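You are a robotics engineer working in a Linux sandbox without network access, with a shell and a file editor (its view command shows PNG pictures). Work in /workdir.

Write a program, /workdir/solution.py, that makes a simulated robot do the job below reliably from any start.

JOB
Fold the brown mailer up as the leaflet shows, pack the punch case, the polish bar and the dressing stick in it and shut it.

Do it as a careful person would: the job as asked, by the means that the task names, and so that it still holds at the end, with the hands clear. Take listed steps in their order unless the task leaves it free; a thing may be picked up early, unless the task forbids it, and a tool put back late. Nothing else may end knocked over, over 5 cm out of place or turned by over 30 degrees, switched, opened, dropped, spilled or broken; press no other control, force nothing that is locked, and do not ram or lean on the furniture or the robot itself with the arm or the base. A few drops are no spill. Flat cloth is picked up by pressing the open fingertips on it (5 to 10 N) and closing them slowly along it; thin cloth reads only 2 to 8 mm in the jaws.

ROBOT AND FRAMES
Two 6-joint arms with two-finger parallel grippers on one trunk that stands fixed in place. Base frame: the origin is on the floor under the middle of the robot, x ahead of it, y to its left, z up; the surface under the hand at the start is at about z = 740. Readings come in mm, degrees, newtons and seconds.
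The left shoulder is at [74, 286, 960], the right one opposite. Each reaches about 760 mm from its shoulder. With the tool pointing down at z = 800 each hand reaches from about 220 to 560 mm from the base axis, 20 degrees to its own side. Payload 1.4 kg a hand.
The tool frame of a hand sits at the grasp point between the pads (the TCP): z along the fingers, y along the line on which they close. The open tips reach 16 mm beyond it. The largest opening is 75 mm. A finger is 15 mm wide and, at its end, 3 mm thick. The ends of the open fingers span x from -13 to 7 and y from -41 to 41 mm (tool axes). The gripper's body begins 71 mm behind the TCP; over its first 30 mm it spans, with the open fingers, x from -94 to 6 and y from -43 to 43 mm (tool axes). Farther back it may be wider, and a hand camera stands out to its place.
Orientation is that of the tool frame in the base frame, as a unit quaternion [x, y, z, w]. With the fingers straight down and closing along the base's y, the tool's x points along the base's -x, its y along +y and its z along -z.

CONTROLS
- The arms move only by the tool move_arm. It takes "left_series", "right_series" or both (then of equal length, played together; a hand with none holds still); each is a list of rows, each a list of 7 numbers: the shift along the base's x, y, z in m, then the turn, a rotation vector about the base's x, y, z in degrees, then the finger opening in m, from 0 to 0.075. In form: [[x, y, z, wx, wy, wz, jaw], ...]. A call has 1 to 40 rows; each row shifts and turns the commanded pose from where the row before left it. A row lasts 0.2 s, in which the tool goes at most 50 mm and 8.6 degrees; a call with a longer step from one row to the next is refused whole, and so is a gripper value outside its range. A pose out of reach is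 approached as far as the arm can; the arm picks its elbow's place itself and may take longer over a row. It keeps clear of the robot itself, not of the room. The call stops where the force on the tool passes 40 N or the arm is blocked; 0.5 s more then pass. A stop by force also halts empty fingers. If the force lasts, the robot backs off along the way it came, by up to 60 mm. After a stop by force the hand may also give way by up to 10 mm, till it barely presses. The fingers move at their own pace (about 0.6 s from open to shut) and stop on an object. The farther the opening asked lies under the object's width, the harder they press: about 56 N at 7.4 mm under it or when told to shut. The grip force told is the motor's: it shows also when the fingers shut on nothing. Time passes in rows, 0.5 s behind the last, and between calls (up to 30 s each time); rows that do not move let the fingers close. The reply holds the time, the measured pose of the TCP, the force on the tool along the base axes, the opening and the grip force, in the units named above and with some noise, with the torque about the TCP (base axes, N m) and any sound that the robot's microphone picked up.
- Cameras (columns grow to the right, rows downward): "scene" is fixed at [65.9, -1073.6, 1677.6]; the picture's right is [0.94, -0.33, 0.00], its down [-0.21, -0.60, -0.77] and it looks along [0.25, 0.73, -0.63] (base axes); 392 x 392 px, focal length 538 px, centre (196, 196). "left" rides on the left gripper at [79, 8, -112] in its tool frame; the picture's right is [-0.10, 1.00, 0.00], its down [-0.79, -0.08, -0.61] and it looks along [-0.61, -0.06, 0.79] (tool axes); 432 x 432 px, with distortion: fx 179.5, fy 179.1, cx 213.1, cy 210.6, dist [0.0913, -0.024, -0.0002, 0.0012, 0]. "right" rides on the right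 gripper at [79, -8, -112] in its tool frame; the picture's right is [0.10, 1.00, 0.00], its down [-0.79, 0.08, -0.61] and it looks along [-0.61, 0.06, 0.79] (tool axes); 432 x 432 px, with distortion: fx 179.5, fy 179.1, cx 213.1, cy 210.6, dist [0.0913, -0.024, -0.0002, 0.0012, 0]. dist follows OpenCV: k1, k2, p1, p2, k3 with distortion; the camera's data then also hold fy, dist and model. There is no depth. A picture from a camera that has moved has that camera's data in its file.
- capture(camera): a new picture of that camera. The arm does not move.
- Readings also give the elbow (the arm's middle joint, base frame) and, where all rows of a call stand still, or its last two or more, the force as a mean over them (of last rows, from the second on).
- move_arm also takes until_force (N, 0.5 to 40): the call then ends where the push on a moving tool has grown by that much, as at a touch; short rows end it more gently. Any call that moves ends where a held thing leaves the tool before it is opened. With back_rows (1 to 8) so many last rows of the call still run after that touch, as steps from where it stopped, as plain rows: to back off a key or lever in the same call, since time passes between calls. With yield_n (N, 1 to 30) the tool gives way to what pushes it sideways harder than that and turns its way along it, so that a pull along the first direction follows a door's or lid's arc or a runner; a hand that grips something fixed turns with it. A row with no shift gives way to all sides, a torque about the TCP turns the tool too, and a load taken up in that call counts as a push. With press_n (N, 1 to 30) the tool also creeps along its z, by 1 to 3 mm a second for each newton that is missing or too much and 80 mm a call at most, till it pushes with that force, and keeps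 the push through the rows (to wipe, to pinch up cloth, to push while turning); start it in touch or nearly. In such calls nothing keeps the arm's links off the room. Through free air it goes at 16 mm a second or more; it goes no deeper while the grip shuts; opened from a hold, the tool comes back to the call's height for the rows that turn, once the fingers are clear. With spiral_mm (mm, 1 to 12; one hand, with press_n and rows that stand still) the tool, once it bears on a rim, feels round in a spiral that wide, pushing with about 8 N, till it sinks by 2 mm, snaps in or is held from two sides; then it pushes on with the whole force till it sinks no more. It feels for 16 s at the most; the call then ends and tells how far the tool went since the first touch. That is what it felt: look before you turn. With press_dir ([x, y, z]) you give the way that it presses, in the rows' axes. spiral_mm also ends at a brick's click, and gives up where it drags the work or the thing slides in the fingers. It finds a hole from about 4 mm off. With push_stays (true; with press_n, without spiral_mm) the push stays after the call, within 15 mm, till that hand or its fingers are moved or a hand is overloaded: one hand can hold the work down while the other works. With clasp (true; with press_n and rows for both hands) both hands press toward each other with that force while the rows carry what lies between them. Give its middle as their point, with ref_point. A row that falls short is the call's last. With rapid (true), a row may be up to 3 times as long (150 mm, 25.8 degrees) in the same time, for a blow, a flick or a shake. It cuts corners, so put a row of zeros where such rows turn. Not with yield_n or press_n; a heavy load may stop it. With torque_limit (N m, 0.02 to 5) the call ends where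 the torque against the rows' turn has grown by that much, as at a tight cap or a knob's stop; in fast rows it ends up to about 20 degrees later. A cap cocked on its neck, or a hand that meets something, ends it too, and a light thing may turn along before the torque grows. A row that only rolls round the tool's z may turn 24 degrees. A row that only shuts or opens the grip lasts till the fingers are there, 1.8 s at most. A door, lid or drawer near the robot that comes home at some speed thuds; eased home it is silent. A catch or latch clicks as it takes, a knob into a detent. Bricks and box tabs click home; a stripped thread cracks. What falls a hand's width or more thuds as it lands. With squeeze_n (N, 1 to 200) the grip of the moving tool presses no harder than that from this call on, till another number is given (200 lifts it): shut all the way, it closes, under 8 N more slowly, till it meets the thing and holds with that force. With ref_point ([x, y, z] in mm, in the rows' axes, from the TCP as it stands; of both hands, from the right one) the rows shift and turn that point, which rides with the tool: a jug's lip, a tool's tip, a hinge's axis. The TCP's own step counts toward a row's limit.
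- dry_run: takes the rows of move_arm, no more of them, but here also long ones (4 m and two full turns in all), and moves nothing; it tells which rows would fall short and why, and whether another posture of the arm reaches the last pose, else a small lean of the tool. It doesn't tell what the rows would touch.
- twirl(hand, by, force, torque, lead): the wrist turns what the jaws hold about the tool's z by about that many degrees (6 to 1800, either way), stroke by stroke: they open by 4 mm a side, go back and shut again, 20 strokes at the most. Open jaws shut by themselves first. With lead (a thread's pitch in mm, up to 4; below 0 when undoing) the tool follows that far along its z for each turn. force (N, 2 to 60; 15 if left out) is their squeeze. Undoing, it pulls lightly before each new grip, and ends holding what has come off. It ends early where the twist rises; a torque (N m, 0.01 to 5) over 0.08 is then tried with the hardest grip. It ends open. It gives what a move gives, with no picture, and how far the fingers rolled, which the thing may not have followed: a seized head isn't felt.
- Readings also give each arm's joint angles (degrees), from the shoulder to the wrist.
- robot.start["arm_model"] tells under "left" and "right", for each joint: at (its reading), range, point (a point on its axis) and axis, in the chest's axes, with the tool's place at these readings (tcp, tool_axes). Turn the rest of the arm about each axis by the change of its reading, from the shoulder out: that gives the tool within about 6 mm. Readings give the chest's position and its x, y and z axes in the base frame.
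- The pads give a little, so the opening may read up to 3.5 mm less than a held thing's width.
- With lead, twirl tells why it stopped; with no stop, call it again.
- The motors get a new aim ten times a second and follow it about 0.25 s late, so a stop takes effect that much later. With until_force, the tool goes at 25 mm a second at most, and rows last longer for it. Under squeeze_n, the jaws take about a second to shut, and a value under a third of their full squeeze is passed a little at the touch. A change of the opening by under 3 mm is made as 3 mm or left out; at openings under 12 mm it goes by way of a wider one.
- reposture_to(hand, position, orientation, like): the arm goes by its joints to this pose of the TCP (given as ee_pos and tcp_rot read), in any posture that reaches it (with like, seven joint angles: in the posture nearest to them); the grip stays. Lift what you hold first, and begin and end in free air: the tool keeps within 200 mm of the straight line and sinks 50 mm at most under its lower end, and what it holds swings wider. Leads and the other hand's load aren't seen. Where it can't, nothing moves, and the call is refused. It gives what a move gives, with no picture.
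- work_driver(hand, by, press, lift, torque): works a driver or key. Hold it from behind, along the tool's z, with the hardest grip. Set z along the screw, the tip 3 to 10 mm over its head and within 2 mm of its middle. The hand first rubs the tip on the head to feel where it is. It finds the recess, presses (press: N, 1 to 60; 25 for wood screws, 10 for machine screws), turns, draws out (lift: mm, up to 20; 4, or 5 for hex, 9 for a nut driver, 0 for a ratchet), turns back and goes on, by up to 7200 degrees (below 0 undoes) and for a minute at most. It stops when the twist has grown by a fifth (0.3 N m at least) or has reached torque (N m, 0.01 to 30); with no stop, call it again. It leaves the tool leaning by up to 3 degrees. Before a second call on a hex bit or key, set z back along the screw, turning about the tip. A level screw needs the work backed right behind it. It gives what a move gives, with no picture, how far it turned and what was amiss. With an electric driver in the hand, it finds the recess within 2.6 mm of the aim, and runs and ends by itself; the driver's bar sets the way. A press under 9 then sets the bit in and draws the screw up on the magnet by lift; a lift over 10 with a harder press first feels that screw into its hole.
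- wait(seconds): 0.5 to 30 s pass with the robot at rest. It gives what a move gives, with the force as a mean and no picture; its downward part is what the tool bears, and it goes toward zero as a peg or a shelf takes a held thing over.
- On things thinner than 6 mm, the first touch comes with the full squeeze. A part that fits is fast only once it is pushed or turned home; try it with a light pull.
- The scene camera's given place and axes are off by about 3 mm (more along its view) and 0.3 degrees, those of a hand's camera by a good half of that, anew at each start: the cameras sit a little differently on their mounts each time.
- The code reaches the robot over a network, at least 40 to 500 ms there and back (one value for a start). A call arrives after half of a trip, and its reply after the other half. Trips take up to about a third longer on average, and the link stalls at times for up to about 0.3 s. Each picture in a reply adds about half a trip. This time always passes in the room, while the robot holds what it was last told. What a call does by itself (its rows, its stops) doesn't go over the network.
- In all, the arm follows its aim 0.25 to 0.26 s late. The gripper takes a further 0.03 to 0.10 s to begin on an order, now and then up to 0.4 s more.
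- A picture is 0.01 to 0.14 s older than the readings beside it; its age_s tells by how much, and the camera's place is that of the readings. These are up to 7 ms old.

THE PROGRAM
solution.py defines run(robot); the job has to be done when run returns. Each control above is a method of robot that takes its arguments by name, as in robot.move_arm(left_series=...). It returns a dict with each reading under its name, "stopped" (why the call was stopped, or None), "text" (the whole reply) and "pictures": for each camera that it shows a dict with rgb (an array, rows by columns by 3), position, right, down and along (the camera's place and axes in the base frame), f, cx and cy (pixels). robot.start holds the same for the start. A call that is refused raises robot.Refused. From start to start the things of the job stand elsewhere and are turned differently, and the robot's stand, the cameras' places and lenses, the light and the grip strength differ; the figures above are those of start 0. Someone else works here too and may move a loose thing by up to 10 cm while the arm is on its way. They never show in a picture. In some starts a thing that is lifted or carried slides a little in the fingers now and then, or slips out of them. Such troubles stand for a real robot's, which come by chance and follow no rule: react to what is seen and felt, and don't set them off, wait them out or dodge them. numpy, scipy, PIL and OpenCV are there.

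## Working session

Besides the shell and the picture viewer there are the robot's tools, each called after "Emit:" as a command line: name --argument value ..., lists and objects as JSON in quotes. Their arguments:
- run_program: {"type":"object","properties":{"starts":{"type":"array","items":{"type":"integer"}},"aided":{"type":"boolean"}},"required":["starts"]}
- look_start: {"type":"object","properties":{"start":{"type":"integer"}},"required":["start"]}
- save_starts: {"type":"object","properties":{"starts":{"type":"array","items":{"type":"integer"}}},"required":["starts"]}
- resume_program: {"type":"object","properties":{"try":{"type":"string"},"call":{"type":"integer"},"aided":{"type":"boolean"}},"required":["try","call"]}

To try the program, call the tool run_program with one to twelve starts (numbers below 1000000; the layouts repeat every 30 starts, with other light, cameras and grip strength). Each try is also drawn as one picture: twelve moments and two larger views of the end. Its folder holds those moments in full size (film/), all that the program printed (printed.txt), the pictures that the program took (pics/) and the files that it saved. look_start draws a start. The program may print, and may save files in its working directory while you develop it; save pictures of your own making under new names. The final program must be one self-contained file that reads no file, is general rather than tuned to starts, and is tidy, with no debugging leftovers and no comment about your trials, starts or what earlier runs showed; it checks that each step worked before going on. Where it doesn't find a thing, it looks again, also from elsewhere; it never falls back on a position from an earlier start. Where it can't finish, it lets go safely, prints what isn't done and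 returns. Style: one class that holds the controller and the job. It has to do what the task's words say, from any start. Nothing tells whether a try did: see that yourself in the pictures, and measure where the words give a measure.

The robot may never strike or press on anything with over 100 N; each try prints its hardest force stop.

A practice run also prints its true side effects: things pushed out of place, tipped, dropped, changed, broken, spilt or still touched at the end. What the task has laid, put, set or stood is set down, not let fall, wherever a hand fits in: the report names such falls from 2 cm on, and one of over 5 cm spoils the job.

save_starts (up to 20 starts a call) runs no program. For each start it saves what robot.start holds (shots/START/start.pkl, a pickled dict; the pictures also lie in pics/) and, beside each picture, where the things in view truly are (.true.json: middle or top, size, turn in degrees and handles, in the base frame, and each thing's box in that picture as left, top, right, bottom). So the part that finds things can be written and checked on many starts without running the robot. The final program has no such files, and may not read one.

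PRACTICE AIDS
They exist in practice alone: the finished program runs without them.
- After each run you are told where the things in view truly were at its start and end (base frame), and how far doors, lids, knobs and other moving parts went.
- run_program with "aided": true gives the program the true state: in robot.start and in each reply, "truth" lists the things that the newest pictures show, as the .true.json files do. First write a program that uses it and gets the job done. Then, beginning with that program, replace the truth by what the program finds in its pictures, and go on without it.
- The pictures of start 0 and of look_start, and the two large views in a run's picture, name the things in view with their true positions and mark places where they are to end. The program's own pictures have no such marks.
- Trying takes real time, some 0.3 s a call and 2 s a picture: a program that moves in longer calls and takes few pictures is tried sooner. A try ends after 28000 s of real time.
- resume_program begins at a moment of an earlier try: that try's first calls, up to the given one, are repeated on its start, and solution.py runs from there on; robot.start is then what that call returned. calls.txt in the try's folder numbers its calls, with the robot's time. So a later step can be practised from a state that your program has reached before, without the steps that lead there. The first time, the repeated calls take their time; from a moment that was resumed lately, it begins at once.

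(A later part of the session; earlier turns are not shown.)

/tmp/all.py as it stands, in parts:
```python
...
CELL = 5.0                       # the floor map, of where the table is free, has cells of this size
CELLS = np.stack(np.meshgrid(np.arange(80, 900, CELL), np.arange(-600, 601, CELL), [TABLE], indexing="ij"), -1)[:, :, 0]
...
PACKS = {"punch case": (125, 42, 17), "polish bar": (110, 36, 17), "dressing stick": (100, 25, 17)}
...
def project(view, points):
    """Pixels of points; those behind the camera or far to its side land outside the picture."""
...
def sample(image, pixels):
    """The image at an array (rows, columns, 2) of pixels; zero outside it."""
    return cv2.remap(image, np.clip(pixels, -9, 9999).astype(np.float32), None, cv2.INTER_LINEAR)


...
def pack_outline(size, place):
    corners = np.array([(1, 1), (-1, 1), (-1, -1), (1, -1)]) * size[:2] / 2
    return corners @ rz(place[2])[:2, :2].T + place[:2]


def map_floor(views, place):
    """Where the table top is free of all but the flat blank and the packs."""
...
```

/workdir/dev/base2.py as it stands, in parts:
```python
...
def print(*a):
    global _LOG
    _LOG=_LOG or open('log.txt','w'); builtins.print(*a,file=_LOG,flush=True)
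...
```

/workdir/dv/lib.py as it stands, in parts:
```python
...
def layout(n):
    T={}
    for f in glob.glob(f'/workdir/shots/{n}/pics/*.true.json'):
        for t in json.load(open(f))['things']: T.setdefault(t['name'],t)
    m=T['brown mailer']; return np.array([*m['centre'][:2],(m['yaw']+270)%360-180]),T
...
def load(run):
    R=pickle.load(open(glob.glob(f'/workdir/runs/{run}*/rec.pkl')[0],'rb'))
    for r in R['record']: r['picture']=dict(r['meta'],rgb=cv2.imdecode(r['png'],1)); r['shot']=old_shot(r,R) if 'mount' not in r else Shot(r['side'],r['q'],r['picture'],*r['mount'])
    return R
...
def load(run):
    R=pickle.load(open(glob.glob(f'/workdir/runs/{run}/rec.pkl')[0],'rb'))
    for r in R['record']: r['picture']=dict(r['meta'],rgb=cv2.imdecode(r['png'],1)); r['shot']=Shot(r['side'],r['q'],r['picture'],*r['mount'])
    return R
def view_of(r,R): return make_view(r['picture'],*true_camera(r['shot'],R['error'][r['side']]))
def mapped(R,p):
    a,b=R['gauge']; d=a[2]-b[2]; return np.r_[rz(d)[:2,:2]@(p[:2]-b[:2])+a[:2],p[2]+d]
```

Emit:
run_program --starts '[48,49,50,51,52,53]' --aided true

```text
start 48: the program ran to its end; ended at 1303 s after 639 calls; force stops 0; side effects: none; picture: runs/108_start48/film.png
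truly, at the start (base frame, mm): brown mailer middle [293.0, 83.0, 741.0], turned -104.0 degrees; punch case middle [486.0, 291.0, 748.0], turned -154.0 degrees; brown mailer inside top [296.0, 82.0, 743.0], turned -104.0 degrees; polish bar middle [556.0, -172.0, 748.0], turned -152.0 degrees; dressing stick middle [358.0, -248.0, 748.0], turned -141.0 degrees; brown mailer right back ear middle [354.0, -58.0, 741.0], turned to 0.0 degrees (shut 90.0, open 0.0); brown mailer right inner wall middle [240.0, -124.0, 741.0], turned to 0.0 degrees (shut 90.0, open 0.0); brown mailer right lid wing middle [448.0, -75.0, 741.0], turned to 0.0 degrees (shut 90.0, open 0.0); brown mailer right wall top middle [249.0, -86.0, 741.0], turned to 0.0 degrees (shut 90.0, open 0.0); brown mailer right outer wall middle [259.0, -48.0, 741.0], turned to -0.0 degrees (shut 90.0, open 0.0); brown mailer left outer wall middle [326.0, 214.0, 741.0], turned to -0.0 degrees (shut 90.0, open 0.0); brown mailer left front ear middle [231.0, 224.0, 741.0], turned to -0.0 degrees (shut 90.0, open 0.0); brown mailer left wall top middle [336.0, 252.0, 741.0], turned to 0.0 degrees (shut 90.0, open 0.0); brown mailer front wall middle [200.0, 107.0, 741.0], turned to -0.0 degrees (shut 90.0, open 0.0); brown mailer left back ear middle [414.0, 177.0, 741.0], turned to 0.0 degrees (shut 90.0, open 0.0); brown mailer back wall middle [385.0, 59.0, 741.0], turned to -0.0 degrees (shut 90.0, open 0.0)
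truly, at the end (base frame, mm): brown mailer middle [402.0, -1.0, 741.0], turned -89.0 degrees; punch case middle [414.0, -6.0, 751.0], turned 90.0 degrees; brown mailer inside top [406.0, -1.0, 743.0], turned -89.0 degrees; polish bar middle [413.0, 2.0, 768.0], turned -89.0 degrees; dressing stick middle [364.0, -373.0, 763.0], turned -141.0 degrees; brown mailer right lid wing middle [464.0, -115.0, 872.0], turned to 0.0 degrees (shut 90.0, open 0.0); brown mailer left lid wing middle [462.0, 114.0, 872.0], turned to 0.4 degrees (shut 90.0, open 0.0); brown mailer right wall top middle [403.0, -96.0, 814.0], turned to 90.4 degrees (shut 90.0, open 0.0); brown mailer left wall top middle [402.0, 94.0, 814.0], turned to 90.4 degrees (shut 90.0, open 0.0); brown mailer right outer wall middle [403.0, -100.0, 778.0], turned to 89.6 degrees (shut 90.0, open 0.0); brown mailer left outer wall middle [401.0, 97.0, 778.0], turned to 89.6 degrees (shut 90.0, open 0.0); brown mailer right inner wall middle [403.0, -93.0, 779.0], turned to 89.1 degrees (shut 90.0, open 0.0); brown mailer left inner wall middle [402.0, 90.0, 779.0], turned to 89.0 degrees (shut 90.0, open 0.0); brown mailer tuck flap middle [465.0, -1.0, 962.0], turned to -0.4 degrees (shut 90.0, open 0.0); brown mailer lid middle [463.0, -1.0, 872.0], turned to -0.3 degrees (shut 90.0, open 0.0); brown mailer front wall middle [343.0, -2.0, 778.0], turned to 89.3 degrees (shut 90.0, open 0.0)
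truly, parts that move: brown mailer right back ear turns from 90 (shut) to 0 (open) degrees: 0 at the start, -36.2 to 164.3 on the way, 89.5 at the end; brown mailer right inner wall turns from 90 (shut) to 0 (open) degrees: 0 at the start, 0 to 104.8 on the way, 89.1 at the end; brown mailer right lid wing turns from 90 (shut) to 0 (open) degrees: 0 at the start, 0 to 0 on the way, 0 at the end; brown mailer right wall top turns from 90 (shut) to 0 (open) degrees: 0 at the start, -1.5 to 91.2 on the way, 90.4 at the end; brown mailer right outer wall turns from 90 (shut) to 0 (open) degrees: -0 at the start, -0.1 to 90.3 on the way, 89.6 at the end; brown mailer left outer wall turns from 90 (shut) to 0 (open) degrees: -0 at the start, -0.1 to 90 on the way, 89.6 at the end; brown mailer left front ear turns from 90 (shut) to 0 (open) degrees: -0 at the start, -12.9 to 163.7 on the way, 89.5 at the end; brown mailer left wall top turns from 90 (shut) to 0 (open) degrees: 0 at the start, -1.3 to 90.8 on the way, 90.4 at the end

start 49: the program ran to its end; ended at 1288 s after 606 calls; force stops 0; side effects: none; picture: runs/108_start49/film.png
truly, at the start (base frame, mm): brown mailer middle [307.0, 64.0, 741.0], turned -106.0 degrees; punch case middle [495.0, 399.0, 748.0], turned -177.0 degrees; brown mailer inside top [311.0, 63.0, 743.0], turned -106.0 degrees; polish bar middle [509.0, -232.0, 748.0], turned 3.0 degrees; dressing stick middle [550.0, -365.0, 748.0], turned 161.0 degrees; brown mailer left outer wall middle [344.0, 194.0, 741.0], turned to -0.0 degrees (shut 90.0, open 0.0); brown mailer left front ear middle [249.0, 207.0, 741.0], turned to -0.0 degrees (shut 90.0, open 0.0); brown mailer right wall top middle [260.0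, -104.0, 741.0], turned to 0.0 degrees (shut 90.0, open 0.0); brown mailer right inner wall middle [249.0, -142.0, 741.0], turned to 0.0 degrees (shut 90.0, open 0.0); brown mailer left wall top middle [355.0, 233.0, 741.0], turned to 0.0 degrees (shut 90.0, open 0.0); brown mailer right outer wall middle [271.0, -66.0, 741.0], turned to -0.0 degrees (shut 90.0, open 0.0); brown mailer front wall middle [216.0, 90.0, 741.0], turned to -0.0 degrees (shut 90.0, open 0.0); brown mailer right back ear middle [365.0, -78.0, 741.0], turned to 0.0 degrees (shut 90.0, open 0.0); brown mailer left back ear middle [431.0, 156.0, 741.0], turned to 0.0 degrees (shut 90.0, open 0.0); brown mailer left inner wall middle [365.0, 270.0, 741.0], turned to 0.0 degrees (shut 90.0, open 0.0); brown mailer back wall middle [399.0, 38.0, 741.0], turned to -0.0 degrees (shut 90.0, open 0.0)
truly, at the end (base frame, mm): brown mailer right wall top middle [390.0, -100.0, 815.0], turned to 89.4 degrees (shut 90.0, open 0.0); brown mailer left wall top middle [378.0, 90.0, 815.0], turned to 89.7 degrees (shut 90.0, open 0.0); brown mailer right outer wall middle [391.0, -104.0, 778.0], turned to 89.6 degrees (shut 90.0, open 0.0); brown mailer right lid wing middle [391.0, -91.0, 785.0], turned to 92.8 degrees (shut 90.0, open 0.0); brown mailer left outer wall middle [378.0, 93.0, 778.0], turned to 89.6 degrees (shut 90.0, open 0.0); brown mailer left lid wing middle [380.0, 81.0, 785.0], turned to 90.4 degrees (shut 90.0, open 0.0); brown mailer right inner wall middle [390.0, -97.0, 779.0], turned to 90.0 degrees (shut 90.0, open 0.0); brown mailer left inner wall middle [378.0, 86.0, 779.0], turned to 89.7 degrees (shut 90.0, open 0.0); brown mailer lid middle [384.0, -5.0, 812.0], turned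 to 91.3 degrees (shut 90.0, open 0.0); brown mailer front wall middle [325.0, -9.0, 778.0], turned to 89.3 degrees (shut 90.0, open 0.0); brown mailer tuck flap middle [328.0, -9.0, 777.0], turned to 88.4 degrees (shut 90.0, open 0.0); brown mailer back wall middle [442.0, -2.0, 778.0], turned to 91.0 degrees (shut 90.0, open 0.0); scrap tray middle [395.0, -470.0, 755.0], turned -88.0 degrees; leaflet middle [786.0, 118.0, 873.0], turned -90.0 degrees
truly, parts that move: brown mailer left outer wall turns from 90 (shut) to 0 (open) degrees: -0 at the start, -0.1 to 90.3 on the way, 89.6 at the end; brown mailer left front ear turns from 90 (shut) to 0 (open) degrees: -0 at the start, -21.7 to 164.3 on the way, 89.5 at the end; brown mailer right wall top turns from 90 (shut) to 0 (open) degrees: 0 at the start, -1.5 to 90.9 on the way, 89.4 at the end; brown mailer right inner wall turns from 90 (shut) to 0 (open) degrees: 0 at the start, 0 to 110.2 on the way, 90 at the end; brown mailer left wall top turns from 90 (shut) to 0 (open) degrees: 0 at the start, -1.5 to 90.6 on the way, 89.7 at the end; brown mailer right outer wall turns from 90 (shut) to 0 (open) degrees: -0 at the start, -0.1 to 90.3 on the way, 89.6 at the end; brown mailer front wall turns from 90 (shut) to 0 (open) degrees: -0 at the start, -0 to 147.3 on the way, 89.3 at the end; brown mailer right back ear turns from 90 (shut) to 0 (open) degrees: 0 at the start, -36.1 to 164.8 on the way, 89.5 at the end

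start 50: the program ran to its end; ended at 1217 s after 650 calls; force stops 1, the hardest at 40 N; side effects: none; picture: runs/108_start50/film.png
truly, at the start (base frame, mm): brown mailer middle [243.0, -102.0, 741.0], turned -86.0 degrees; punch case middle [418.0, 185.0, 748.0], turned -93.0 degrees; brown mailer inside top [247.0, -102.0, 743.0], turned -86.0 degrees; polish bar middle [504.0, -273.0, 748.0], turned -170.0 degrees; dressing stick middle [560.0, -359.0, 748.0], turned -176.0 degrees; brown mailer left outer wall middle [235.0, 32.0, 741.0], turned to -0.0 degrees (shut 90.0, open 0.0); brown mailer left wall top middle [232.0, 72.0, 741.0], turned to 0.0 degrees (shut 90.0, open 0.0); brown mailer left back ear middle [330.0, 25.0, 741.0], turned to 0.0 degrees (shut 90.0, open 0.0); brown mailer left inner wall middle [230.0, 111.0, 741.0], turned to 0.0 degrees (shut 90.0, open 0.0); brown mailer left front ear middle [142.0, 13.0, 741.0], turned to -0.0 degrees (shut 90.0, open 0.0); brown mailer left lid wing middle [425.0, 23.0, 741.0], turned to 0.0 degrees (shut 90.0, open 0.0); brown mailer right wall top middle [254.0, -277.0, 741.0], turned to 0.0 degrees (shut 90.0, open 0.0); brown mailer back wall middle [339.0, -96.0, 741.0], turned to -0.0 degrees (shut 90.0, open 0.0); brown mailer right outer wall middle [252.0, -237.0, 741.0], turned to -0.0 degrees (shut 90.0, open 0.0); brown mailer right inner wall middle [256.0, -316.0, 741.0], turned to 0.0 degrees (shut 90.0, open 0.0); brown mailer right back ear middle [345.0, -218.0, 741.0], turned to 0.0 degrees (shut 90.0, open 0.0)
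truly, at the end (base frame, mm): brown mailer right wall top middle [402.0, -103.0, 815.0], turned to 89.1 degrees (shut 90.0, open 0.0); brown mailer left wall top middle [387.0, 87.0, 815.0], turned to 89.1 degrees (shut 90.0, open 0.0); brown mailer right outer wall middle [402.0, -106.0, 778.0], turned to 89.6 degrees (shut 90.0, open 0.0); brown mailer right lid wing middle [403.0, -95.0, 785.0], turned to 89.2 degrees (shut 90.0, open 0.0); brown mailer right inner wall middle [401.0, -99.0, 779.0], turned to 90.4 degrees (shut 90.0, open 0.0); brown mailer left outer wall middle [387.0, 90.0, 778.0], turned to 89.6 degrees (shut 90.0, open 0.0); brown mailer left lid wing middle [389.0, 78.0, 785.0], turned to 91.1 degrees (shut 90.0, open 0.0); brown mailer left inner wall middle [387.0, 83.0, 779.0], turned to 90.3 degrees (shut 90.0, open 0.0); brown mailer lid middle [395.0, -8.0, 812.0], turned to 91.5 degrees (shut 90.0, open 0.0); brown mailer front wall middle [335.0, -13.0, 778.0], turned to 89.3 degrees (shut 90.0, open 0.0); brown mailer tuck flap middle [338.0, -12.0, 777.0], turned to 88.1 degrees (shut 90.0, open 0.0); brown mailer back wall middle [453.0, -3.0, 778.0], turned to 90.8 degrees (shut 90.0, open 0.0); leaflet middle [746.0, -54.0, 873.0], turned -90.0 degrees
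truly, parts that move: brown mailer left outer wall turns from 90 (shut) to 0 (open) degrees: -0 at the start, -0.2 to 90 on the way, 89.6 at the end; brown mailer left wall top turns from 90 (shut) to 0 (open) degrees: 0 at the start, -1.4 to 90.5 on the way, 89.1 at the end; brown mailer left back ear turns from 90 (shut) to 0 (open) degrees: 0 at the start, -36.4 to 163.8 on the way, 89.5 at the end; brown mailer left inner wall turns from 90 (shut) to 0 (open) degrees: 0 at the start, 0 to 111.1 on the way, 90.3 at the end; brown mailer left front ear turns from 90 (shut) to 0 (open) degrees: -0 at the start, -18.4 to 164.5 on the way, 89.5 at the end; brown mailer left lid wing turns from 90 (shut) to 0 (open) degrees: 0 at the start, -25.2 to 168.9 on the way, 91.1 at the end; brown mailer right wall top turns from 90 (shut) to 0 (open) degrees: 0 at the start, -1.4 to 91 on the way, 89.1 at the end; brown mailer back wall turns from 90 (shut) to 0 (open) degrees: -0 at the start, -0 to 148.4 on the way, 90.8 at the end
Trouble as I raise the front wall: the arm was stopped: stopped in row 3 (left hand): the force on the tool passed its limit at 40 N (the readings are from after the stop); the commanded pose is now the measured one

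start 51: the program ran to its end; ended at 1249 s after 624 calls; force stops 0; side effects: none; picture: runs/108_start51/film.png
truly, at the start (base frame, mm): brown mailer middle [263.0, -93.0, 741.0], turned -73.0 degrees; punch case middle [405.0, 252.0, 748.0], turned -47.0 degrees; brown mailer inside top [267.0, -92.0, 743.0], turned -73.0 degrees; polish bar middle [245.0, -363.0, 748.0], turned 89.0 degrees; dressing stick middle [537.0, -259.0, 748.0], turned -29.0 degrees; brown mailer right inner wall middle [327.0, -297.0, 741.0], turned to 0.0 degrees (shut 90.0, open 0.0); brown mailer right wall top middle [315.0, -260.0, 741.0], turned to 0.0 degrees (shut 90.0, open 0.0); brown mailer right outer wall middle [304.0, -222.0, 741.0], turned to -0.0 degrees (shut 90.0, open 0.0); brown mailer left back ear middle [317.0, 51.0, 741.0], turned to 0.0 degrees (shut 90.0, open 0.0); brown mailer left outer wall middle [223.0, 36.0, 741.0], turned to -0.0 degrees (shut 90.0, open 0.0); brown mailer left wall top middle [211.0, 74.0, 741.0], turned to 0.0 degrees (shut 90.0, open 0.0); brown mailer left inner wall middle [199.0, 112.0, 741.0], turned to 0.0 degrees (shut 90.0, open 0.0); brown mailer right back ear middle [389.0, -181.0, 741.0], turned to 0.0 degrees (shut 90.0, open 0.0); brown mailer right front ear middle [210.0, -237.0, 741.0], turned to -0.0 degrees (shut 90.0, open 0.0); brown mailer back wall middle [355.0, -64.0, 741.0], turned to -0.0 degrees (shut 90.0, open 0.0); brown mailer left lid wing middle [410.0, 73.0, 741.0], turned to 0.0 degrees (shut 90.0, open 0.0)
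truly, at the end (base frame, mm): brown mailer right wall top middle [390.0, -103.0, 815.0], turned to 89.8 degrees (shut 90.0, open 0.0); brown mailer left wall top middle [391.0, 88.0, 815.0], turned to 89.8 degrees (shut 90.0, open 0.0); brown mailer right outer wall middle [390.0, -106.0, 778.0], turned to 89.6 degrees (shut 90.0, open 0.0); brown mailer right lid wing middle [392.0, -95.0, 785.0], turned to 90.0 degrees (shut 90.0, open 0.0); brown mailer left outer wall middle [391.0, 91.0, 778.0], turned to 89.6 degrees (shut 90.0, open 0.0); brown mailer left lid wing middle [392.0, 78.0, 785.0], turned to 92.3 degrees (shut 90.0, open 0.0); brown mailer right inner wall middle [390.0, -99.0, 779.0], turned to 89.7 degrees (shut 90.0, open 0.0); brown mailer left inner wall middle [391.0, 84.0, 779.0], turned to 89.7 degrees (shut 90.0, open 0.0); brown mailer lid middle [391.0, -8.0, 812.0], turned to 91.3 degrees (shut 90.0, open 0.0); brown mailer front wall middle [331.0, -7.0, 778.0], turned to 89.3 degrees (shut 90.0, open 0.0); brown mailer tuck flap middle [334.0, -7.0, 777.0], turned to 88.4 degrees (shut 90.0, open 0.0); brown mailer back wall middle [449.0, -8.0, 778.0], turned to 91.0 degrees (shut 90.0, open 0.0); leaflet middle [732.0, 12.0, 873.0], turned -89.0 degrees; scrap tray middle [345.0, -570.0, 755.0], turned -88.0 degrees
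truly, parts that move: brown mailer right inner wall turns from 90 (shut) to 0 (open) degrees: 0 at the start, 0 to 110.2 on the way, 89.7 at the end; brown mailer right wall top turns from 90 (shut) to 0 (open) degrees: 0 at the start, -1.2 to 91 on the way, 89.8 at the end; brown mailer right outer wall turns from 90 (shut) to 0 (open) degrees: -0 at the start, -0.1 to 90.3 on the way, 89.6 at the end; brown mailer left back ear turns from 90 (shut) to 0 (open) degrees: 0 at the start, -35.9 to 164.3 on the way, 89.5 at the end; brown mailer left outer wall turns from 90 (shut) to 0 (open) degrees: -0 at the start, -0.1 to 89.9 on the way, 89.6 at the end; brown mailer left wall top turns from 90 (shut) to 0 (open) degrees: 0 at the start, -1.4 to 90.6 on the way, 89.8 at the end; brown mailer left inner wall turns from 90 (shut) to 0 (open) degrees: 0 at the start, 0 to 102.8 on the way, 89.7 at the end; brown mailer right back ear turns from 90 (shut) to 0 (open) degrees: 0 at the start, -10.4 to 165.8 on the way, 89.5 at the end

start 52: the program ran to its end; ended at 1216 s after 620 calls; force stops 0; side effects: none; picture: runs/108_start52/film.png
truly, at the start (base frame, mm): brown mailer middle [303.0, -13.0, 741.0], turned -121.0 degrees; punch case middle [572.0, 206.0, 748.0], turned -35.0 degrees; brown mailer inside top [306.0, -15.0, 743.0], turned -121.0 degrees; polish bar middle [372.0, -398.0, 748.0], turned -50.0 degrees; dressing stick middle [599.0, -302.0, 748.0], turned -78.0 degrees; brown mailer front wall middle [221.0, 36.0, 741.0], turned to 0.0 degrees (shut 90.0, open 0.0); brown mailer right back ear middle [322.0, -166.0, 741.0], turned to 0.0 degrees (shut 90.0, open 0.0); brown mailer right lid wing middle [407.0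, -208.0, 741.0], turned to 0.0 degrees (shut 90.0, open 0.0); brown mailer left front ear middle [284.0, 139.0, 741.0], turned to -0.0 degrees (shut 90.0, open 0.0); brown mailer left outer wall middle [372.0, 103.0, 741.0], turned to -0.0 degrees (shut 90.0, open 0.0); brown mailer right wall top middle [214.0, -163.0, 741.0], turned to 0.0 degrees (shut 90.0, open 0.0); brown mailer right outer wall middle [234.0, -129.0, 741.0], turned to -0.0 degrees (shut 90.0, open 0.0); brown mailer back wall middle [385.0, -62.0, 741.0], turned to -0.0 degrees (shut 90.0, open 0.0); brown mailer right inner wall middle [194.0, -197.0, 741.0], turned to 0.0 degrees (shut 90.0, open 0.0); brown mailer right front ear middle [160.0, -69.0, 741.0], turned to -0.0 degrees (shut 90.0, open 0.0); brown mailer left wall top middle [392.0, 137.0, 741.0], turned to 0.0 degrees (shut 90.0, open 0.0)
truly, at the end (base frame, mm): brown mailer left wall top middle [392.0, 93.0, 815.0], turned to 89.2 degrees (shut 90.0, open 0.0); brown mailer right wall top middle [395.0, -97.0, 815.0], turned to 89.2 degrees (shut 90.0, open 0.0); brown mailer left outer wall middle [391.0, 97.0, 778.0], turned to 89.6 degrees (shut 90.0, open 0.0); brown mailer left lid wing middle [393.0, 86.0, 785.0], turned to 89.2 degrees (shut 90.0, open 0.0); brown mailer right outer wall middle [395.0, -100.0, 778.0], turned to 89.6 degrees (shut 90.0, open 0.0); brown mailer right lid wing middle [396.0, -89.0, 785.0], turned to 90.3 degrees (shut 90.0, open 0.0); brown mailer left inner wall middle [392.0, 90.0, 779.0], turned to 90.2 degrees (shut 90.0, open 0.0); brown mailer right inner wall middle [395.0, -93.0, 779.0], turned to 90.2 degrees (shut 90.0, open 0.0); brown mailer lid middle [394.0, -2.0,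 812.0], turned to 91.3 degrees (shut 90.0, open 0.0); brown mailer front wall middle [334.0, -3.0, 778.0], turned to 89.3 degrees (shut 90.0, open 0.0); brown mailer tuck flap middle [337.0, -3.0, 777.0], turned to 88.4 degrees (shut 90.0, open 0.0); brown mailer back wall middle [452.0, -1.0, 778.0], turned to 91.0 degrees (shut 90.0, open 0.0); scrap tray middle [395.0, -570.0, 755.0], turned -88.0 degrees
truly, parts that move: brown mailer front wall turns from 90 (shut) to 0 (open) degrees: 0 at the start, 0 to 143.6 on the way, 89.3 at the end; brown mailer right back ear turns from 90 (shut) to 0 (open) degrees: 0 at the start, -36.4 to 165.6 on the way, 89.5 at the end; brown mailer right lid wing turns from 90 (shut) to 0 (open) degrees: 0 at the start, -0.1 to 169.7 on the way, 90.3 at the end; brown mailer left front ear turns from 90 (shut) to 0 (open) degrees: -0 at the start, -14 to 165.5 on the way, 89.5 at the end; brown mailer left outer wall turns from 90 (shut) to 0 (open) degrees: -0 at the start, -0.1 to 90 on the way, 89.6 at the end; brown mailer right wall top turns from 90 (shut) to 0 (open) degrees: 0 at the start, -1.1 to 90.9 on the way, 89.2 at the end; brown mailer right outer wall turns from 90 (shut) to 0 (open) degrees: -0 at the start, -0.2 to 90.3 on the way, 89.6 at the end; brown mailer back wall turns from 90 (shut) to 0 (open) degrees: -0 at the start, -0.1 to 148.3 on the way, 91 at the end

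start 53: the program ran to its end; ended at 559 s after 301 calls; force stops 0; side effects: none; picture: runs/108_start53/film.png
truly, at the start (base frame, mm): brown mailer middle [328.0, 20.0, 741.0], turned -76.0 degrees; punch case middle [575.0, 348.0, 748.0], turned -52.0 degrees; brown mailer inside top [332.0, 21.0, 743.0], turned -76.0 degrees; polish bar middle [562.0, -131.0, 748.0], turned 6.0 degrees; dressing stick middle [358.0, -294.0, 748.0], turned -150.0 degrees; brown mailer right outer wall middle [360.0, -111.0, 741.0], turned to -0.0 degrees (shut 90.0, open 0.0); brown mailer right front ear middle [265.0, -120.0, 741.0], turned to -0.0 degrees (shut 90.0, open 0.0); brown mailer left outer wall middle [296.0, 152.0, 741.0], turned to -0.0 degrees (shut 90.0, open 0.0); brown mailer right wall top middle [369.0, -150.0, 741.0], turned to 0.0 degrees (shut 90.0, open 0.0); brown mailer right inner wall middle [378.0, -188.0, 741.0], turned to 0.0 degrees (shut 90.0, open 0.0); brown mailer left wall top middle [287.0, 190.0, 741.0], turned to 0.0 degrees (shut 90.0, open 0.0); brown mailer left back ear middle [391.0, 160.0, 741.0], turned to 0.0 degrees (shut 90.0, open 0.0); brown mailer left front ear middle [208.0, 116.0, 741.0], turned to -0.0 degrees (shut 90.0, open 0.0); brown mailer back wall middle [421.0, 43.0, 741.0], turned to -0.0 degrees (shut 90.0, open 0.0); brown mailer left inner wall middle [278.0, 228.0, 741.0], turned to 0.0 degrees (shut 90.0, open 0.0); brown mailer front wall middle [235.0, -2.0, 741.0], turned to -0.0 degrees (shut 90.0, open 0.0)
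truly, at the end (base frame, mm): brown mailer middle [354.0, -40.0, 741.0], turned -86.0 degrees; punch case middle [541.0, 346.0, 748.0], turned -51.0 degrees; brown mailer inside top [358.0, -40.0, 743.0], turned -86.0 degrees; polish bar middle [548.0, -312.0, 748.0], turned -10.0 degrees; dressing stick middle [359.0, -360.0, 748.0], turned -150.0 degrees; brown mailer right front ear middle [294.0, -166.0, 775.0], turned to -1.1 degrees (shut 90.0, open 0.0); brown mailer right outer wall middle [363.0, -175.0, 742.0], turned to 0.0 degrees (shut 90.0, open 0.0); brown mailer right wall top middle [366.0, -215.0, 742.0], turned to -0.0 degrees (shut 90.0, open 0.0); brown mailer left inner wall middle [339.0, 174.0, 742.0], turned to 0.1 degrees (shut 90.0, open 0.0); brown mailer right inner wall middle [369.0, -254.0, 742.0], turned to 0.0 degrees (shut 90.0, open 0.0); brown mailer left wall top middle [342.0, 134.0, 742.0], turned to -0.1 degrees (shut 90.0, open 0.0); brown mailer right back ear middle [456.0, -155.0, 742.0], turned to -0.0 degrees (shut 90.0, open 0.0); brown mailer left front ear middle [277.0, 76.0, 775.0], turned to -1.1 degrees (shut 90.0, open 0.0); brown mailer left outer wall middle [345.0, 95.0, 742.0], turned to 0.0 degrees (shut 90.0, open 0.0); brown mailer front wall middle [285.0, -45.0, 776.0], turned to 74.4 degrees (shut 90.0, open 0.0); brown mailer left back ear middle [440.0, 88.0, 742.0], turned to 0.1 degrees (shut 90.0, open 0.0)
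truly, parts that move: brown mailer right outer wall turns from 90 (shut) to 0 (open) degrees: -0 at the start, -0 to 0.4 on the way, 0 at the end; brown mailer right front ear turns from 90 (shut) to 0 (open) degrees: -0 at the start, -2.2 to -0 on the way, -1.1 at the end; brown mailer left outer wall turns from 90 (shut) to 0 (open) degrees: -0 at the start, -0 to 0.1 on the way, 0 at the end; brown mailer right wall top turns from 90 (shut) to 0 (open) degrees: 0 at the start, -0.1 to 0 on the way, -0 at the end; brown mailer right inner wall turns from 90 (shut) to 0 (open) degrees: 0 at the start, 0 to 0.1 on the way, 0 at the end; brown mailer left wall top turns from 90 (shut) to 0 (open) degrees: 0 at the start, -0.1 to 0 on the way, -0.1 at the end; brown mailer left back ear turns from 90 (shut) to 0 (open) degrees: 0 at the start, 0 to 0.2 on the way, 0.1 at the end; brown mailer left front ear turns from 90 (shut) to 0 (open) degrees: -0 at the start, -2.2 to -0 on the way, -1.1 at the end
```

```bash
cd /workdir && ./sm.sh 108 x | cut -c1-900; grep -h "hover" runs/108*/log.txt | cut -c1-100
```

```text
108_start48 s:pu@47 s:dr@71 s:po@95 s:po@114 s:po@135 >CF@159 >CF@175 CF@191 RF@209 >RB@233 RB@249 RB@266 >EL@291 EL@307 ER@335 CL@363 CR@381 SF@400 WR@417{rfrea=104(90) rbaea=103(90) rto=69(90) rin=106(89)} WL@455{lfrea=82(90) lbaea=82(90) lto=63(90)} SEAT@490 p:pu@511 p:po@539 p:dr@569 p:dr@583 p:dr@597 p:dr@611 p:dr@625 p:dr@639  
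108_start49 s:dr@47 s:po@67 >CF@90 CF@106 RF@124 >RB@151 RB@167 >EL@195 EL@211 ER@240 SB@268 CL@285 CR@304 SF@322 WR@339{rfrea=81(90) rbaea=101(90) rto=71(88) rin=104(91)} WL@377{lfrea=84(90) lbaea=98(90) lou=85(90) lin=98(90)} SEAT@411 p:pu@433 p:po@461 p:dr@488 GL@517 GR@537 T@559 LID@583 None@606  
108_start50 s:pu@47 s:dr@69 s:po@89{front=-3(-0)} >CF@111 >CF@127 CF@143 RF@161 RF@182 >RB@206 RB@222 >EL@247 EL@263 ER@289 SB@315 CL@332 CR@352 SF@371 WR@388{rfrea=82(90) rbaea=81(90) rto=104(90) rin=76(89)} WL@425{lfrea=80(90) lbaea=81(90) lto=81(89) lin=107(90)} SEAT@460 p:pu@481 p:po@509 p:dr@537 GL@564{tuck=6(1)} GR@585{tuck=6(1)} T@605 LID@628 None@650  Trouble as I raise the front wall: the arm was stopped: stopped in row 3 (left hand): the force on the tool passed its limit at 40 N (the readings are from after the stop); the commanded pose is now the measured one
108_start51 s:pu@47 s:pu@66 s:po@91 s:dr@109 >CF@132 CF@148 RF@166 >RB@190 RB@206 >EL@232 EL@248 ER@276 CL@302 CR@320 SF@338 WR@355{rfrea=104(90) rbaea=101(90) rto=71(89) rin=105(90)} WL@399{lfrea=82(90) lbaea=82(90) lto=60(90)} SEAT@433 p:pu@454 p:po@481 p:dr@508 GL@536 GR@557 T@579 LID@601 None@624  
108_start52 s:pu@47 s:dr@69 >CF@87 >CF@103 >CF@119 CF@135 RF@153 >RB@178 RB@194 >EL@222 EL@238 ER@263 CL@290 CR@310 SF@329 WR@346{rfrea=102(90) rbaea=102(90) rto=71(90) rin=104(90)} WL@390{lfrea=82(90) lbaea=81(90) lto=62(90)} SEAT@424 p:pu@445 p:po@474 p:dr@503 GL@532 GR@554 T@575 LID@598 None@620  
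108_start53 s:pu@47 s:po@67 s:dr@88 >CF@112 CF@128 RF@148 >RB@176 RB@192 RB@210 RB@228 RB@247 >RB@265 RB@281 RB@301  
   pack hover punch True [-0.9  1.8  0.7] [ -0.9   1.8 181.1]
   pack hover dress True [-2.5 -2.3 -0.7] [ -1.2  -1.8 180. ]
   pack hover polis True [-1.6  0.2 -0.7] [  0.2   1.6 180.1]
   pack hover polis True [-1.2 -0.8  0. ] [  0.7   1.  179.7]
   pack hover punch True [0.4 1.9 0.1] [ -0.9   2.2 179.8]
   pack hover polis True [-0.2  0.7  0. ] [  1.2   1.2 180.7]
   pack hover dress True [ 5.2  9.3 -5.4] [  5.4   5.5 178. ]
   pack hover dress True [ 4.7  9.6 -5.3] [  5.7   6.4 178.1]
   pack hover dress True [ 4.6  9.4 -5.4] [  5.6   5.5 178. ]
   pack hover dress True [ 4.7 10.2 -3.4] [  5.7   6.3 179.4]
   pack hover dress True [ 4.7  9.6 -5.4] [  5.4   5.9 178. ]
   pack hover polis True [1.1 0.7 0.7] [-3.1 -1.9  0.4]
   pack hover punch True [1.  0.4 2. ] [  3.7  -1.  179.6]
   pack hover polis True [1.1 0.  2. ] [-3.4 -1.7  1. ]
   pack hover dress True [-0.3  1.1  1.3] [-7.8 -0.8  0.3]
   pack hover punch True [ 1.2 -0.3  0.7] [ -3.   2. 182.]
   pack hover polis True [ 0.7  0.2 -1.3] [  1.2   1.8 180.3]
   pack hover punch True [-0.1 -1.  -2.1] [ -5.6   3.1 179.6]
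   pack hover polis True [1.  1.2 0.7] [  1.1   2.4 181.7]
   pack hover dress True [1.1 1.4 0. ] [ -1.8   3.3 181.3]
   pack hover punch True [ 0.7 -0.3 -2. ] [ -0.1  -0.8 179. ]
   pack hover punch True [ 2.  -0.4 -0.6] [  0.   -1.2 177.3]
   pack hover dress True [ 3.6 -0.8  2. ] [  2.   -2.1 181. ]
   pack hover punch True [-1.7 -2.1 -0.7] [ -2.5  -2.4 179.3]
   pack hover polis True [ 1.6 -0.4  0. ] [ 1.5 -1.8 -0. ]
   pack hover dress True [ 4.3 -2.   0.6] [  1.5  -2.3 180.3]
   pack hover punch True [1.7 0.3 0.1] [  1.6   0.2 180.6]
   pack hover polis True [-1.7 -0.6  0.7] [ -3.5  -1.5 179.2]
   pack hover dress True [1.2 0.1 1.3] [ -1.8  -3.  180.2]
   pack hover dress True [ 0.4  0.5 -0.7] [  1.8  -1.7 179.9]
```

```bash
cd /workdir && grep -n "dress" runs/108_start48/log.txt | cut -c1-140 | head -20; grep "pack" runs/108_start48/moves.txt | sed -n 8,16p | cut -c1-120; echo; awk '$1>=192 && $1<=226' runs/108_start53/moves.txt | cut -c1-150; sed -n '/== 192/,/== 228/p' runs/108_start53/log.txt | cut -c1-150
```

```text
5:   pack dress [ 343.1 -248.    39.3] true [ 358. -248.  748. -141.    0.]
10:== 71 t=129 move the dressing stick aside
11:   pack hover dress True [-2.5 -2.3 -0.7] [ -1.2  -1.8 180. ]
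12:   pack dress [ 347.9 -376.4   41.3] true [ 364. -373.  763. -141.   18.]
139:== 569 t=1180 pack the dressing stick
140:   pack dress [ 347.1 -377.4   42. ] true [ 364. -373.  763. -141.   18.]
141:   pack hover dress True [ 5.2  9.3 -5.4] [  5.4   5.5 178. ]
143:== 583 t=1203 pack the dressing stick
144:   pack dress [ 348.  -376.8   42. ] true [ 364. -373.  763. -141.   18.]
145:   pack hover dress True [ 4.7  9.6 -5.3] [  5.7   6.4 178.1]
147:== 597 t=1228 pack the dressing stick
148:   pack dress [ 348.  -377.5   42. ] true [ 364. -373.  763. -141.   18.]
149:   pack hover dress True [ 4.6  9.4 -5.4] [  5.6   5.5 178. ]
151:== 611 t=1253 pack the dressing stick
152:   pack dress [ 348.  -377.5   41.4] true [ 364. -373.  763. -141.   18.]
153:   pack hover dress True [ 4.7 10.2 -3.4] [  5.7   6.3 179.4]
155:== 625 t=1278 pack the dressing stick
156:   pack dress [ 347.7 -377.3   42. ] true [ 364. -373.  763. -141.   18.]
157:   pack hover dress True [ 4.7  9.6 -5.4] [  5.4   5.9 178. ]
159:== 639 t=1302 pack the dressing stick
57 carry_pack:1451 l at[171 313 5] e[0.7 0.8 1.7] r[0 0 0] F[0 0 -1] j41.9/16
59 carry_pack:1454 l at[138 301 80] e[-0.4 -0.9 4.5] r[0 0 0] F[9 4 -1] j57.7/0
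60 sees_pack:867 l at[178 321 124] e[-0.7 1.8 -1.6] r[0 0 0] F[4 1 0] j74.9/0 r at[156 -242 190] e[-0.3 -0.6 0.4] r[0 0 
72 sees_pack:867 r at[136 -316 80] e[-0.2 -0.1 -0. ] r[0 0 0] F[1 0 2] j51.0/0 l at[62 127 190] e[0.2 -0.3 0.1] r[0 0 0]
74 grip_pack:1472 r at[135 -318 25] e[1.4 0.1 0.1] r[0 0 0] F[0 0 2] j51.0/0
75 grip_pack:1474 r at[135 -318 6] e[-0.6 -0.2 0. ] r[0 0 0] F[-1 0 0] j51.0/0
77 carry_pack:1448 r at[170 -438 30] e[-2.1 1.9 -1.8] r[0 0 0] F[-2 1 -1] j24.7/16
81 carry_pack:1451 r at[170 -438 5] e[0.7 0. 14.7] r[0 0 0] F[-4 1 14] j24.7/17
83 carry_pack:1454 r at[170 -438 80] e[1.7 -0.8 -0.8] r[0 0 0] F[-1 -1 -2] j40.8/0

193 raise_back:1078 r at[90 -117 90] e[1. 0.7 -0. ] r[0 0 0] F[6 3 0] j74.8/0
194 pinch:964 r at[100 -125 28] e[-2.9 0.6 -0.5] r[0 0 0] F[-7 -3 0] j69.7/0
195 pinch:965 r at[100 -125 6] e[-1.6 -0.4 -0.7] r[0 0 0] F[-1 0 2] j69.7/0
196 settle:784 r at[100 -125 6] e[-0.1 -0.8 0.6] r[0 0 0] F[0 1 1] j69.7/0
197 pinch:967 r at[100 -125 -2] e[-1.5 0.4 -2.6] r[-1 0 -1] F[-6 0 22] j69.0/0
198 pinch:968 r at[96 -125 4] e[-4.5 0.3 -6.5] r[0 1 0] F[2 1 19] j45.1/0
199 pinch:969 r at[81 -125 27] e[-2.4 0.9 -12. ] r[0 3 1] F[4 1 11] j44.9/0
200 raise_back:1081 r at[100 -125 100] e[0.5 -0.3 -1.7] r[0 0 0] F[3 1 -1] j74.8/0
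201 both_to:806 l at[32 232 190] e[0.5 -0.2 0.7] r[0 0 0] F[1 0 1] j75.0/0 r at[-3 -147 190] e[-1. -0.4 -1.3] r[0 0 0] F[2 0 -1] j74.8/0
202 both_to:806 l at[26 272 190] e[-0.6 -0.3 1.4] r[0 0 0] F[2 0 1] j75.0/0 r at[-17 -186 190] e[-1.3 0.2 -0.5] r[0 0 0] F[1 0 0] j74.8/0
205 both_to:806 l at[-53 179 160] e[-0.2 -0.6 -0.1] r[0 0 0] F[2 0 1] j75.0/0 r at[-77 -80 160] e[0.8 -1.5 1.7] r[0 0 0] F[5 1 1] j74.8/0
208 both_to:806 l at[32 232 190] e[-1. 1.1 -1.9] r[0 0 0] F[-3 0 0] j75.0/0 r at[-3 -147 190] e[-0.4 0.5 -1.3] r[0 0 0] F[-1 1 -1] j74.8/0
211 raise_back:1078 r at[90 -117 90] e[1.9 0. -0.3] r[0 0 0] F[-5 -2 1] j74.8/0
212 pinch:964 r at[100 -125 28] e[1.6 0.7 -0.4] r[0 0 0] F[-5 -1 2] j69.7/0
213 pinch:965 r at[100 -125 6] e[1.5 -0.2 1.1] r[0 0 0] F[-1 -1 2] j69.7/0
214 settle:784 r at[100 -125 6] e[0.8 -0.6 0.5] r[0 0 0] F[0 1 1] j69.7/0
215 pinch:967 r at[100 -125 -2] e[-1.2 -0.4 -2.8] r[-1 -1 -1] F[-5 0 22] j69.0/0
216 pinch:968 r at[96 -125 4] e[-2.3 -1. -4.8] r[0 1 0] F[8 1 20] j57.7/12
217 pinch:969 r at[81 -125 27] e[-6.2 0.1 -12.5] r[0 3 1] F[4 1 10] j43.2/0
218 raise_back:1081 r at[100 -125 100] e[-3.2 2.4 -2.7] r[0 1 0] F[1 1 -2] j75.0/0
219 both_to:806 l at[32 234 190] e[0.9 1.3 -1.4] r[0 0 0] F[-2 1 -1] j75.0/0 r at[5 -145 190] e[0. -0.2 1.3] r[0 0 0] F[3 0 1] j75.0/0
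220 both_to:806 l at[25 274 190] e[-0.8 -0. 1.6] r[0 0 0] F[1 0 1] j75.0/0 r at[-8 -184 190] e[-1.3 0.5 -0.7] r[0 0 0] F[3 -1 0] j75.0/0
223 both_to:806 l at[-52 180 160] e[1.1 -2.1 0.2] r[0 0 0] F[2 0 0] j75.0/0 r at[-71 -80 160] e[1. -0.8 -0.3] r[0 0 0] F[1 1 1] j75.0/0
226 both_to:806 l at[32 234 190] e[-1.6 -1.7 2.6] r[0 0 0] F[-2 -1 -1] j75.0/0 r at[5 -145 190] e[-0.9 -0.1 -0.4] r[0 0 0] F[-2 0 0] j75.0/0
== 192 t=329 raise the back wall
   look [355.1 -45.5   4.1] off truth [ 0.3 -0.8  0.3] at [355 -46   4]  
== 210 t=369 raise the back wall
   > 216 back=10
   > 217 back=0 m=[357 -38   5]
   > 218 m=[353 -40   4]
   look [349.1 -48.2   2.9] off truth [ 0.4 -0.6  0.1] at [349 -48   3]  
== 228 t=409 raise the back wall
```

View /workdir/runs/108_start48/film.png

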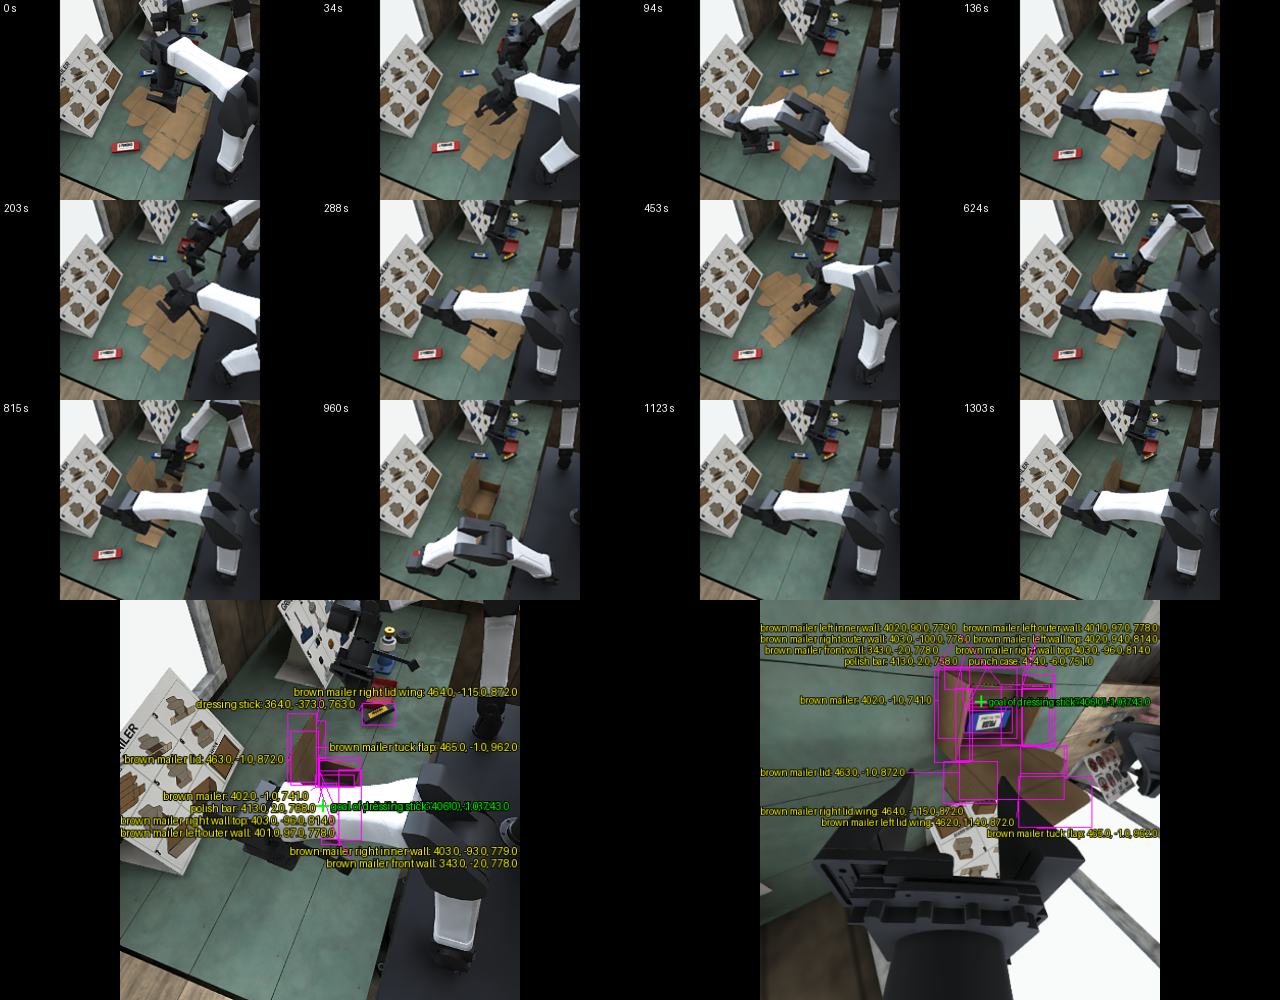

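```bash
cd /workdir && cat > v/fl.py <<'EOF'
exec(open('/workdir/dv/lib.py').read())
ims=[]
for run in sys.argv[1:]:
    R=load(run); n=int(run.split('start')[1])%30; pl,T=layout(n)
    views=[view_of(r,R) for r in R['record'][:26]]
    cnt=sum(sample(v.table,project(v,CELLS))>0.6 for v in views)
    fl=map_floor(views,R['gauge'][0])
    im=np.dstack([np.uint8(fl)*90,np.uint8(np.minimum(cnt,5)*50),np.uint8(fl)*90]); im=cv2.resize(im,None,fx=2.5,fy=2.5,interpolation=0)
    for k,t in T.items():
        if 'mailer' in k or 'size' not in t: continue
        p=mapped(R,np.array([*t['centre'][:2],t['yaw']])); o=pack_outline(np.array(t['size']),p)
        cv2.polylines(im,[np.int32(((o-CELLS[0,0,:2])/CELL+0.5)[:,::-1]*2.5)],True,(0,0,255))
    ims.append(im[::-1,::-1][60:])
    print({k:(t['centre'],t.get('size')) for k,t in T.items() if 'mailer' not in k and k not in PACKS})
while len(ims)%2: ims.append(0*ims[0])
cv2.imwrite('/tmp/fl.png',np.vstack([np.hstack(ims[i:i+2]) for i in range(0,len(ims),2)]))
EOF
python3 v/fl.py 108_start48 108_start49 108_start51 108_start53 | cut -c1-250
```

```text
{}
{'scrap tray': ([395.0, -470.0, 755.0], [130.0, 120.0, 30.0]), 'new grindstone': ([415.0, -660.0, 821.0], [56.0, 56.0, 25.0])}
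{}
{}
```

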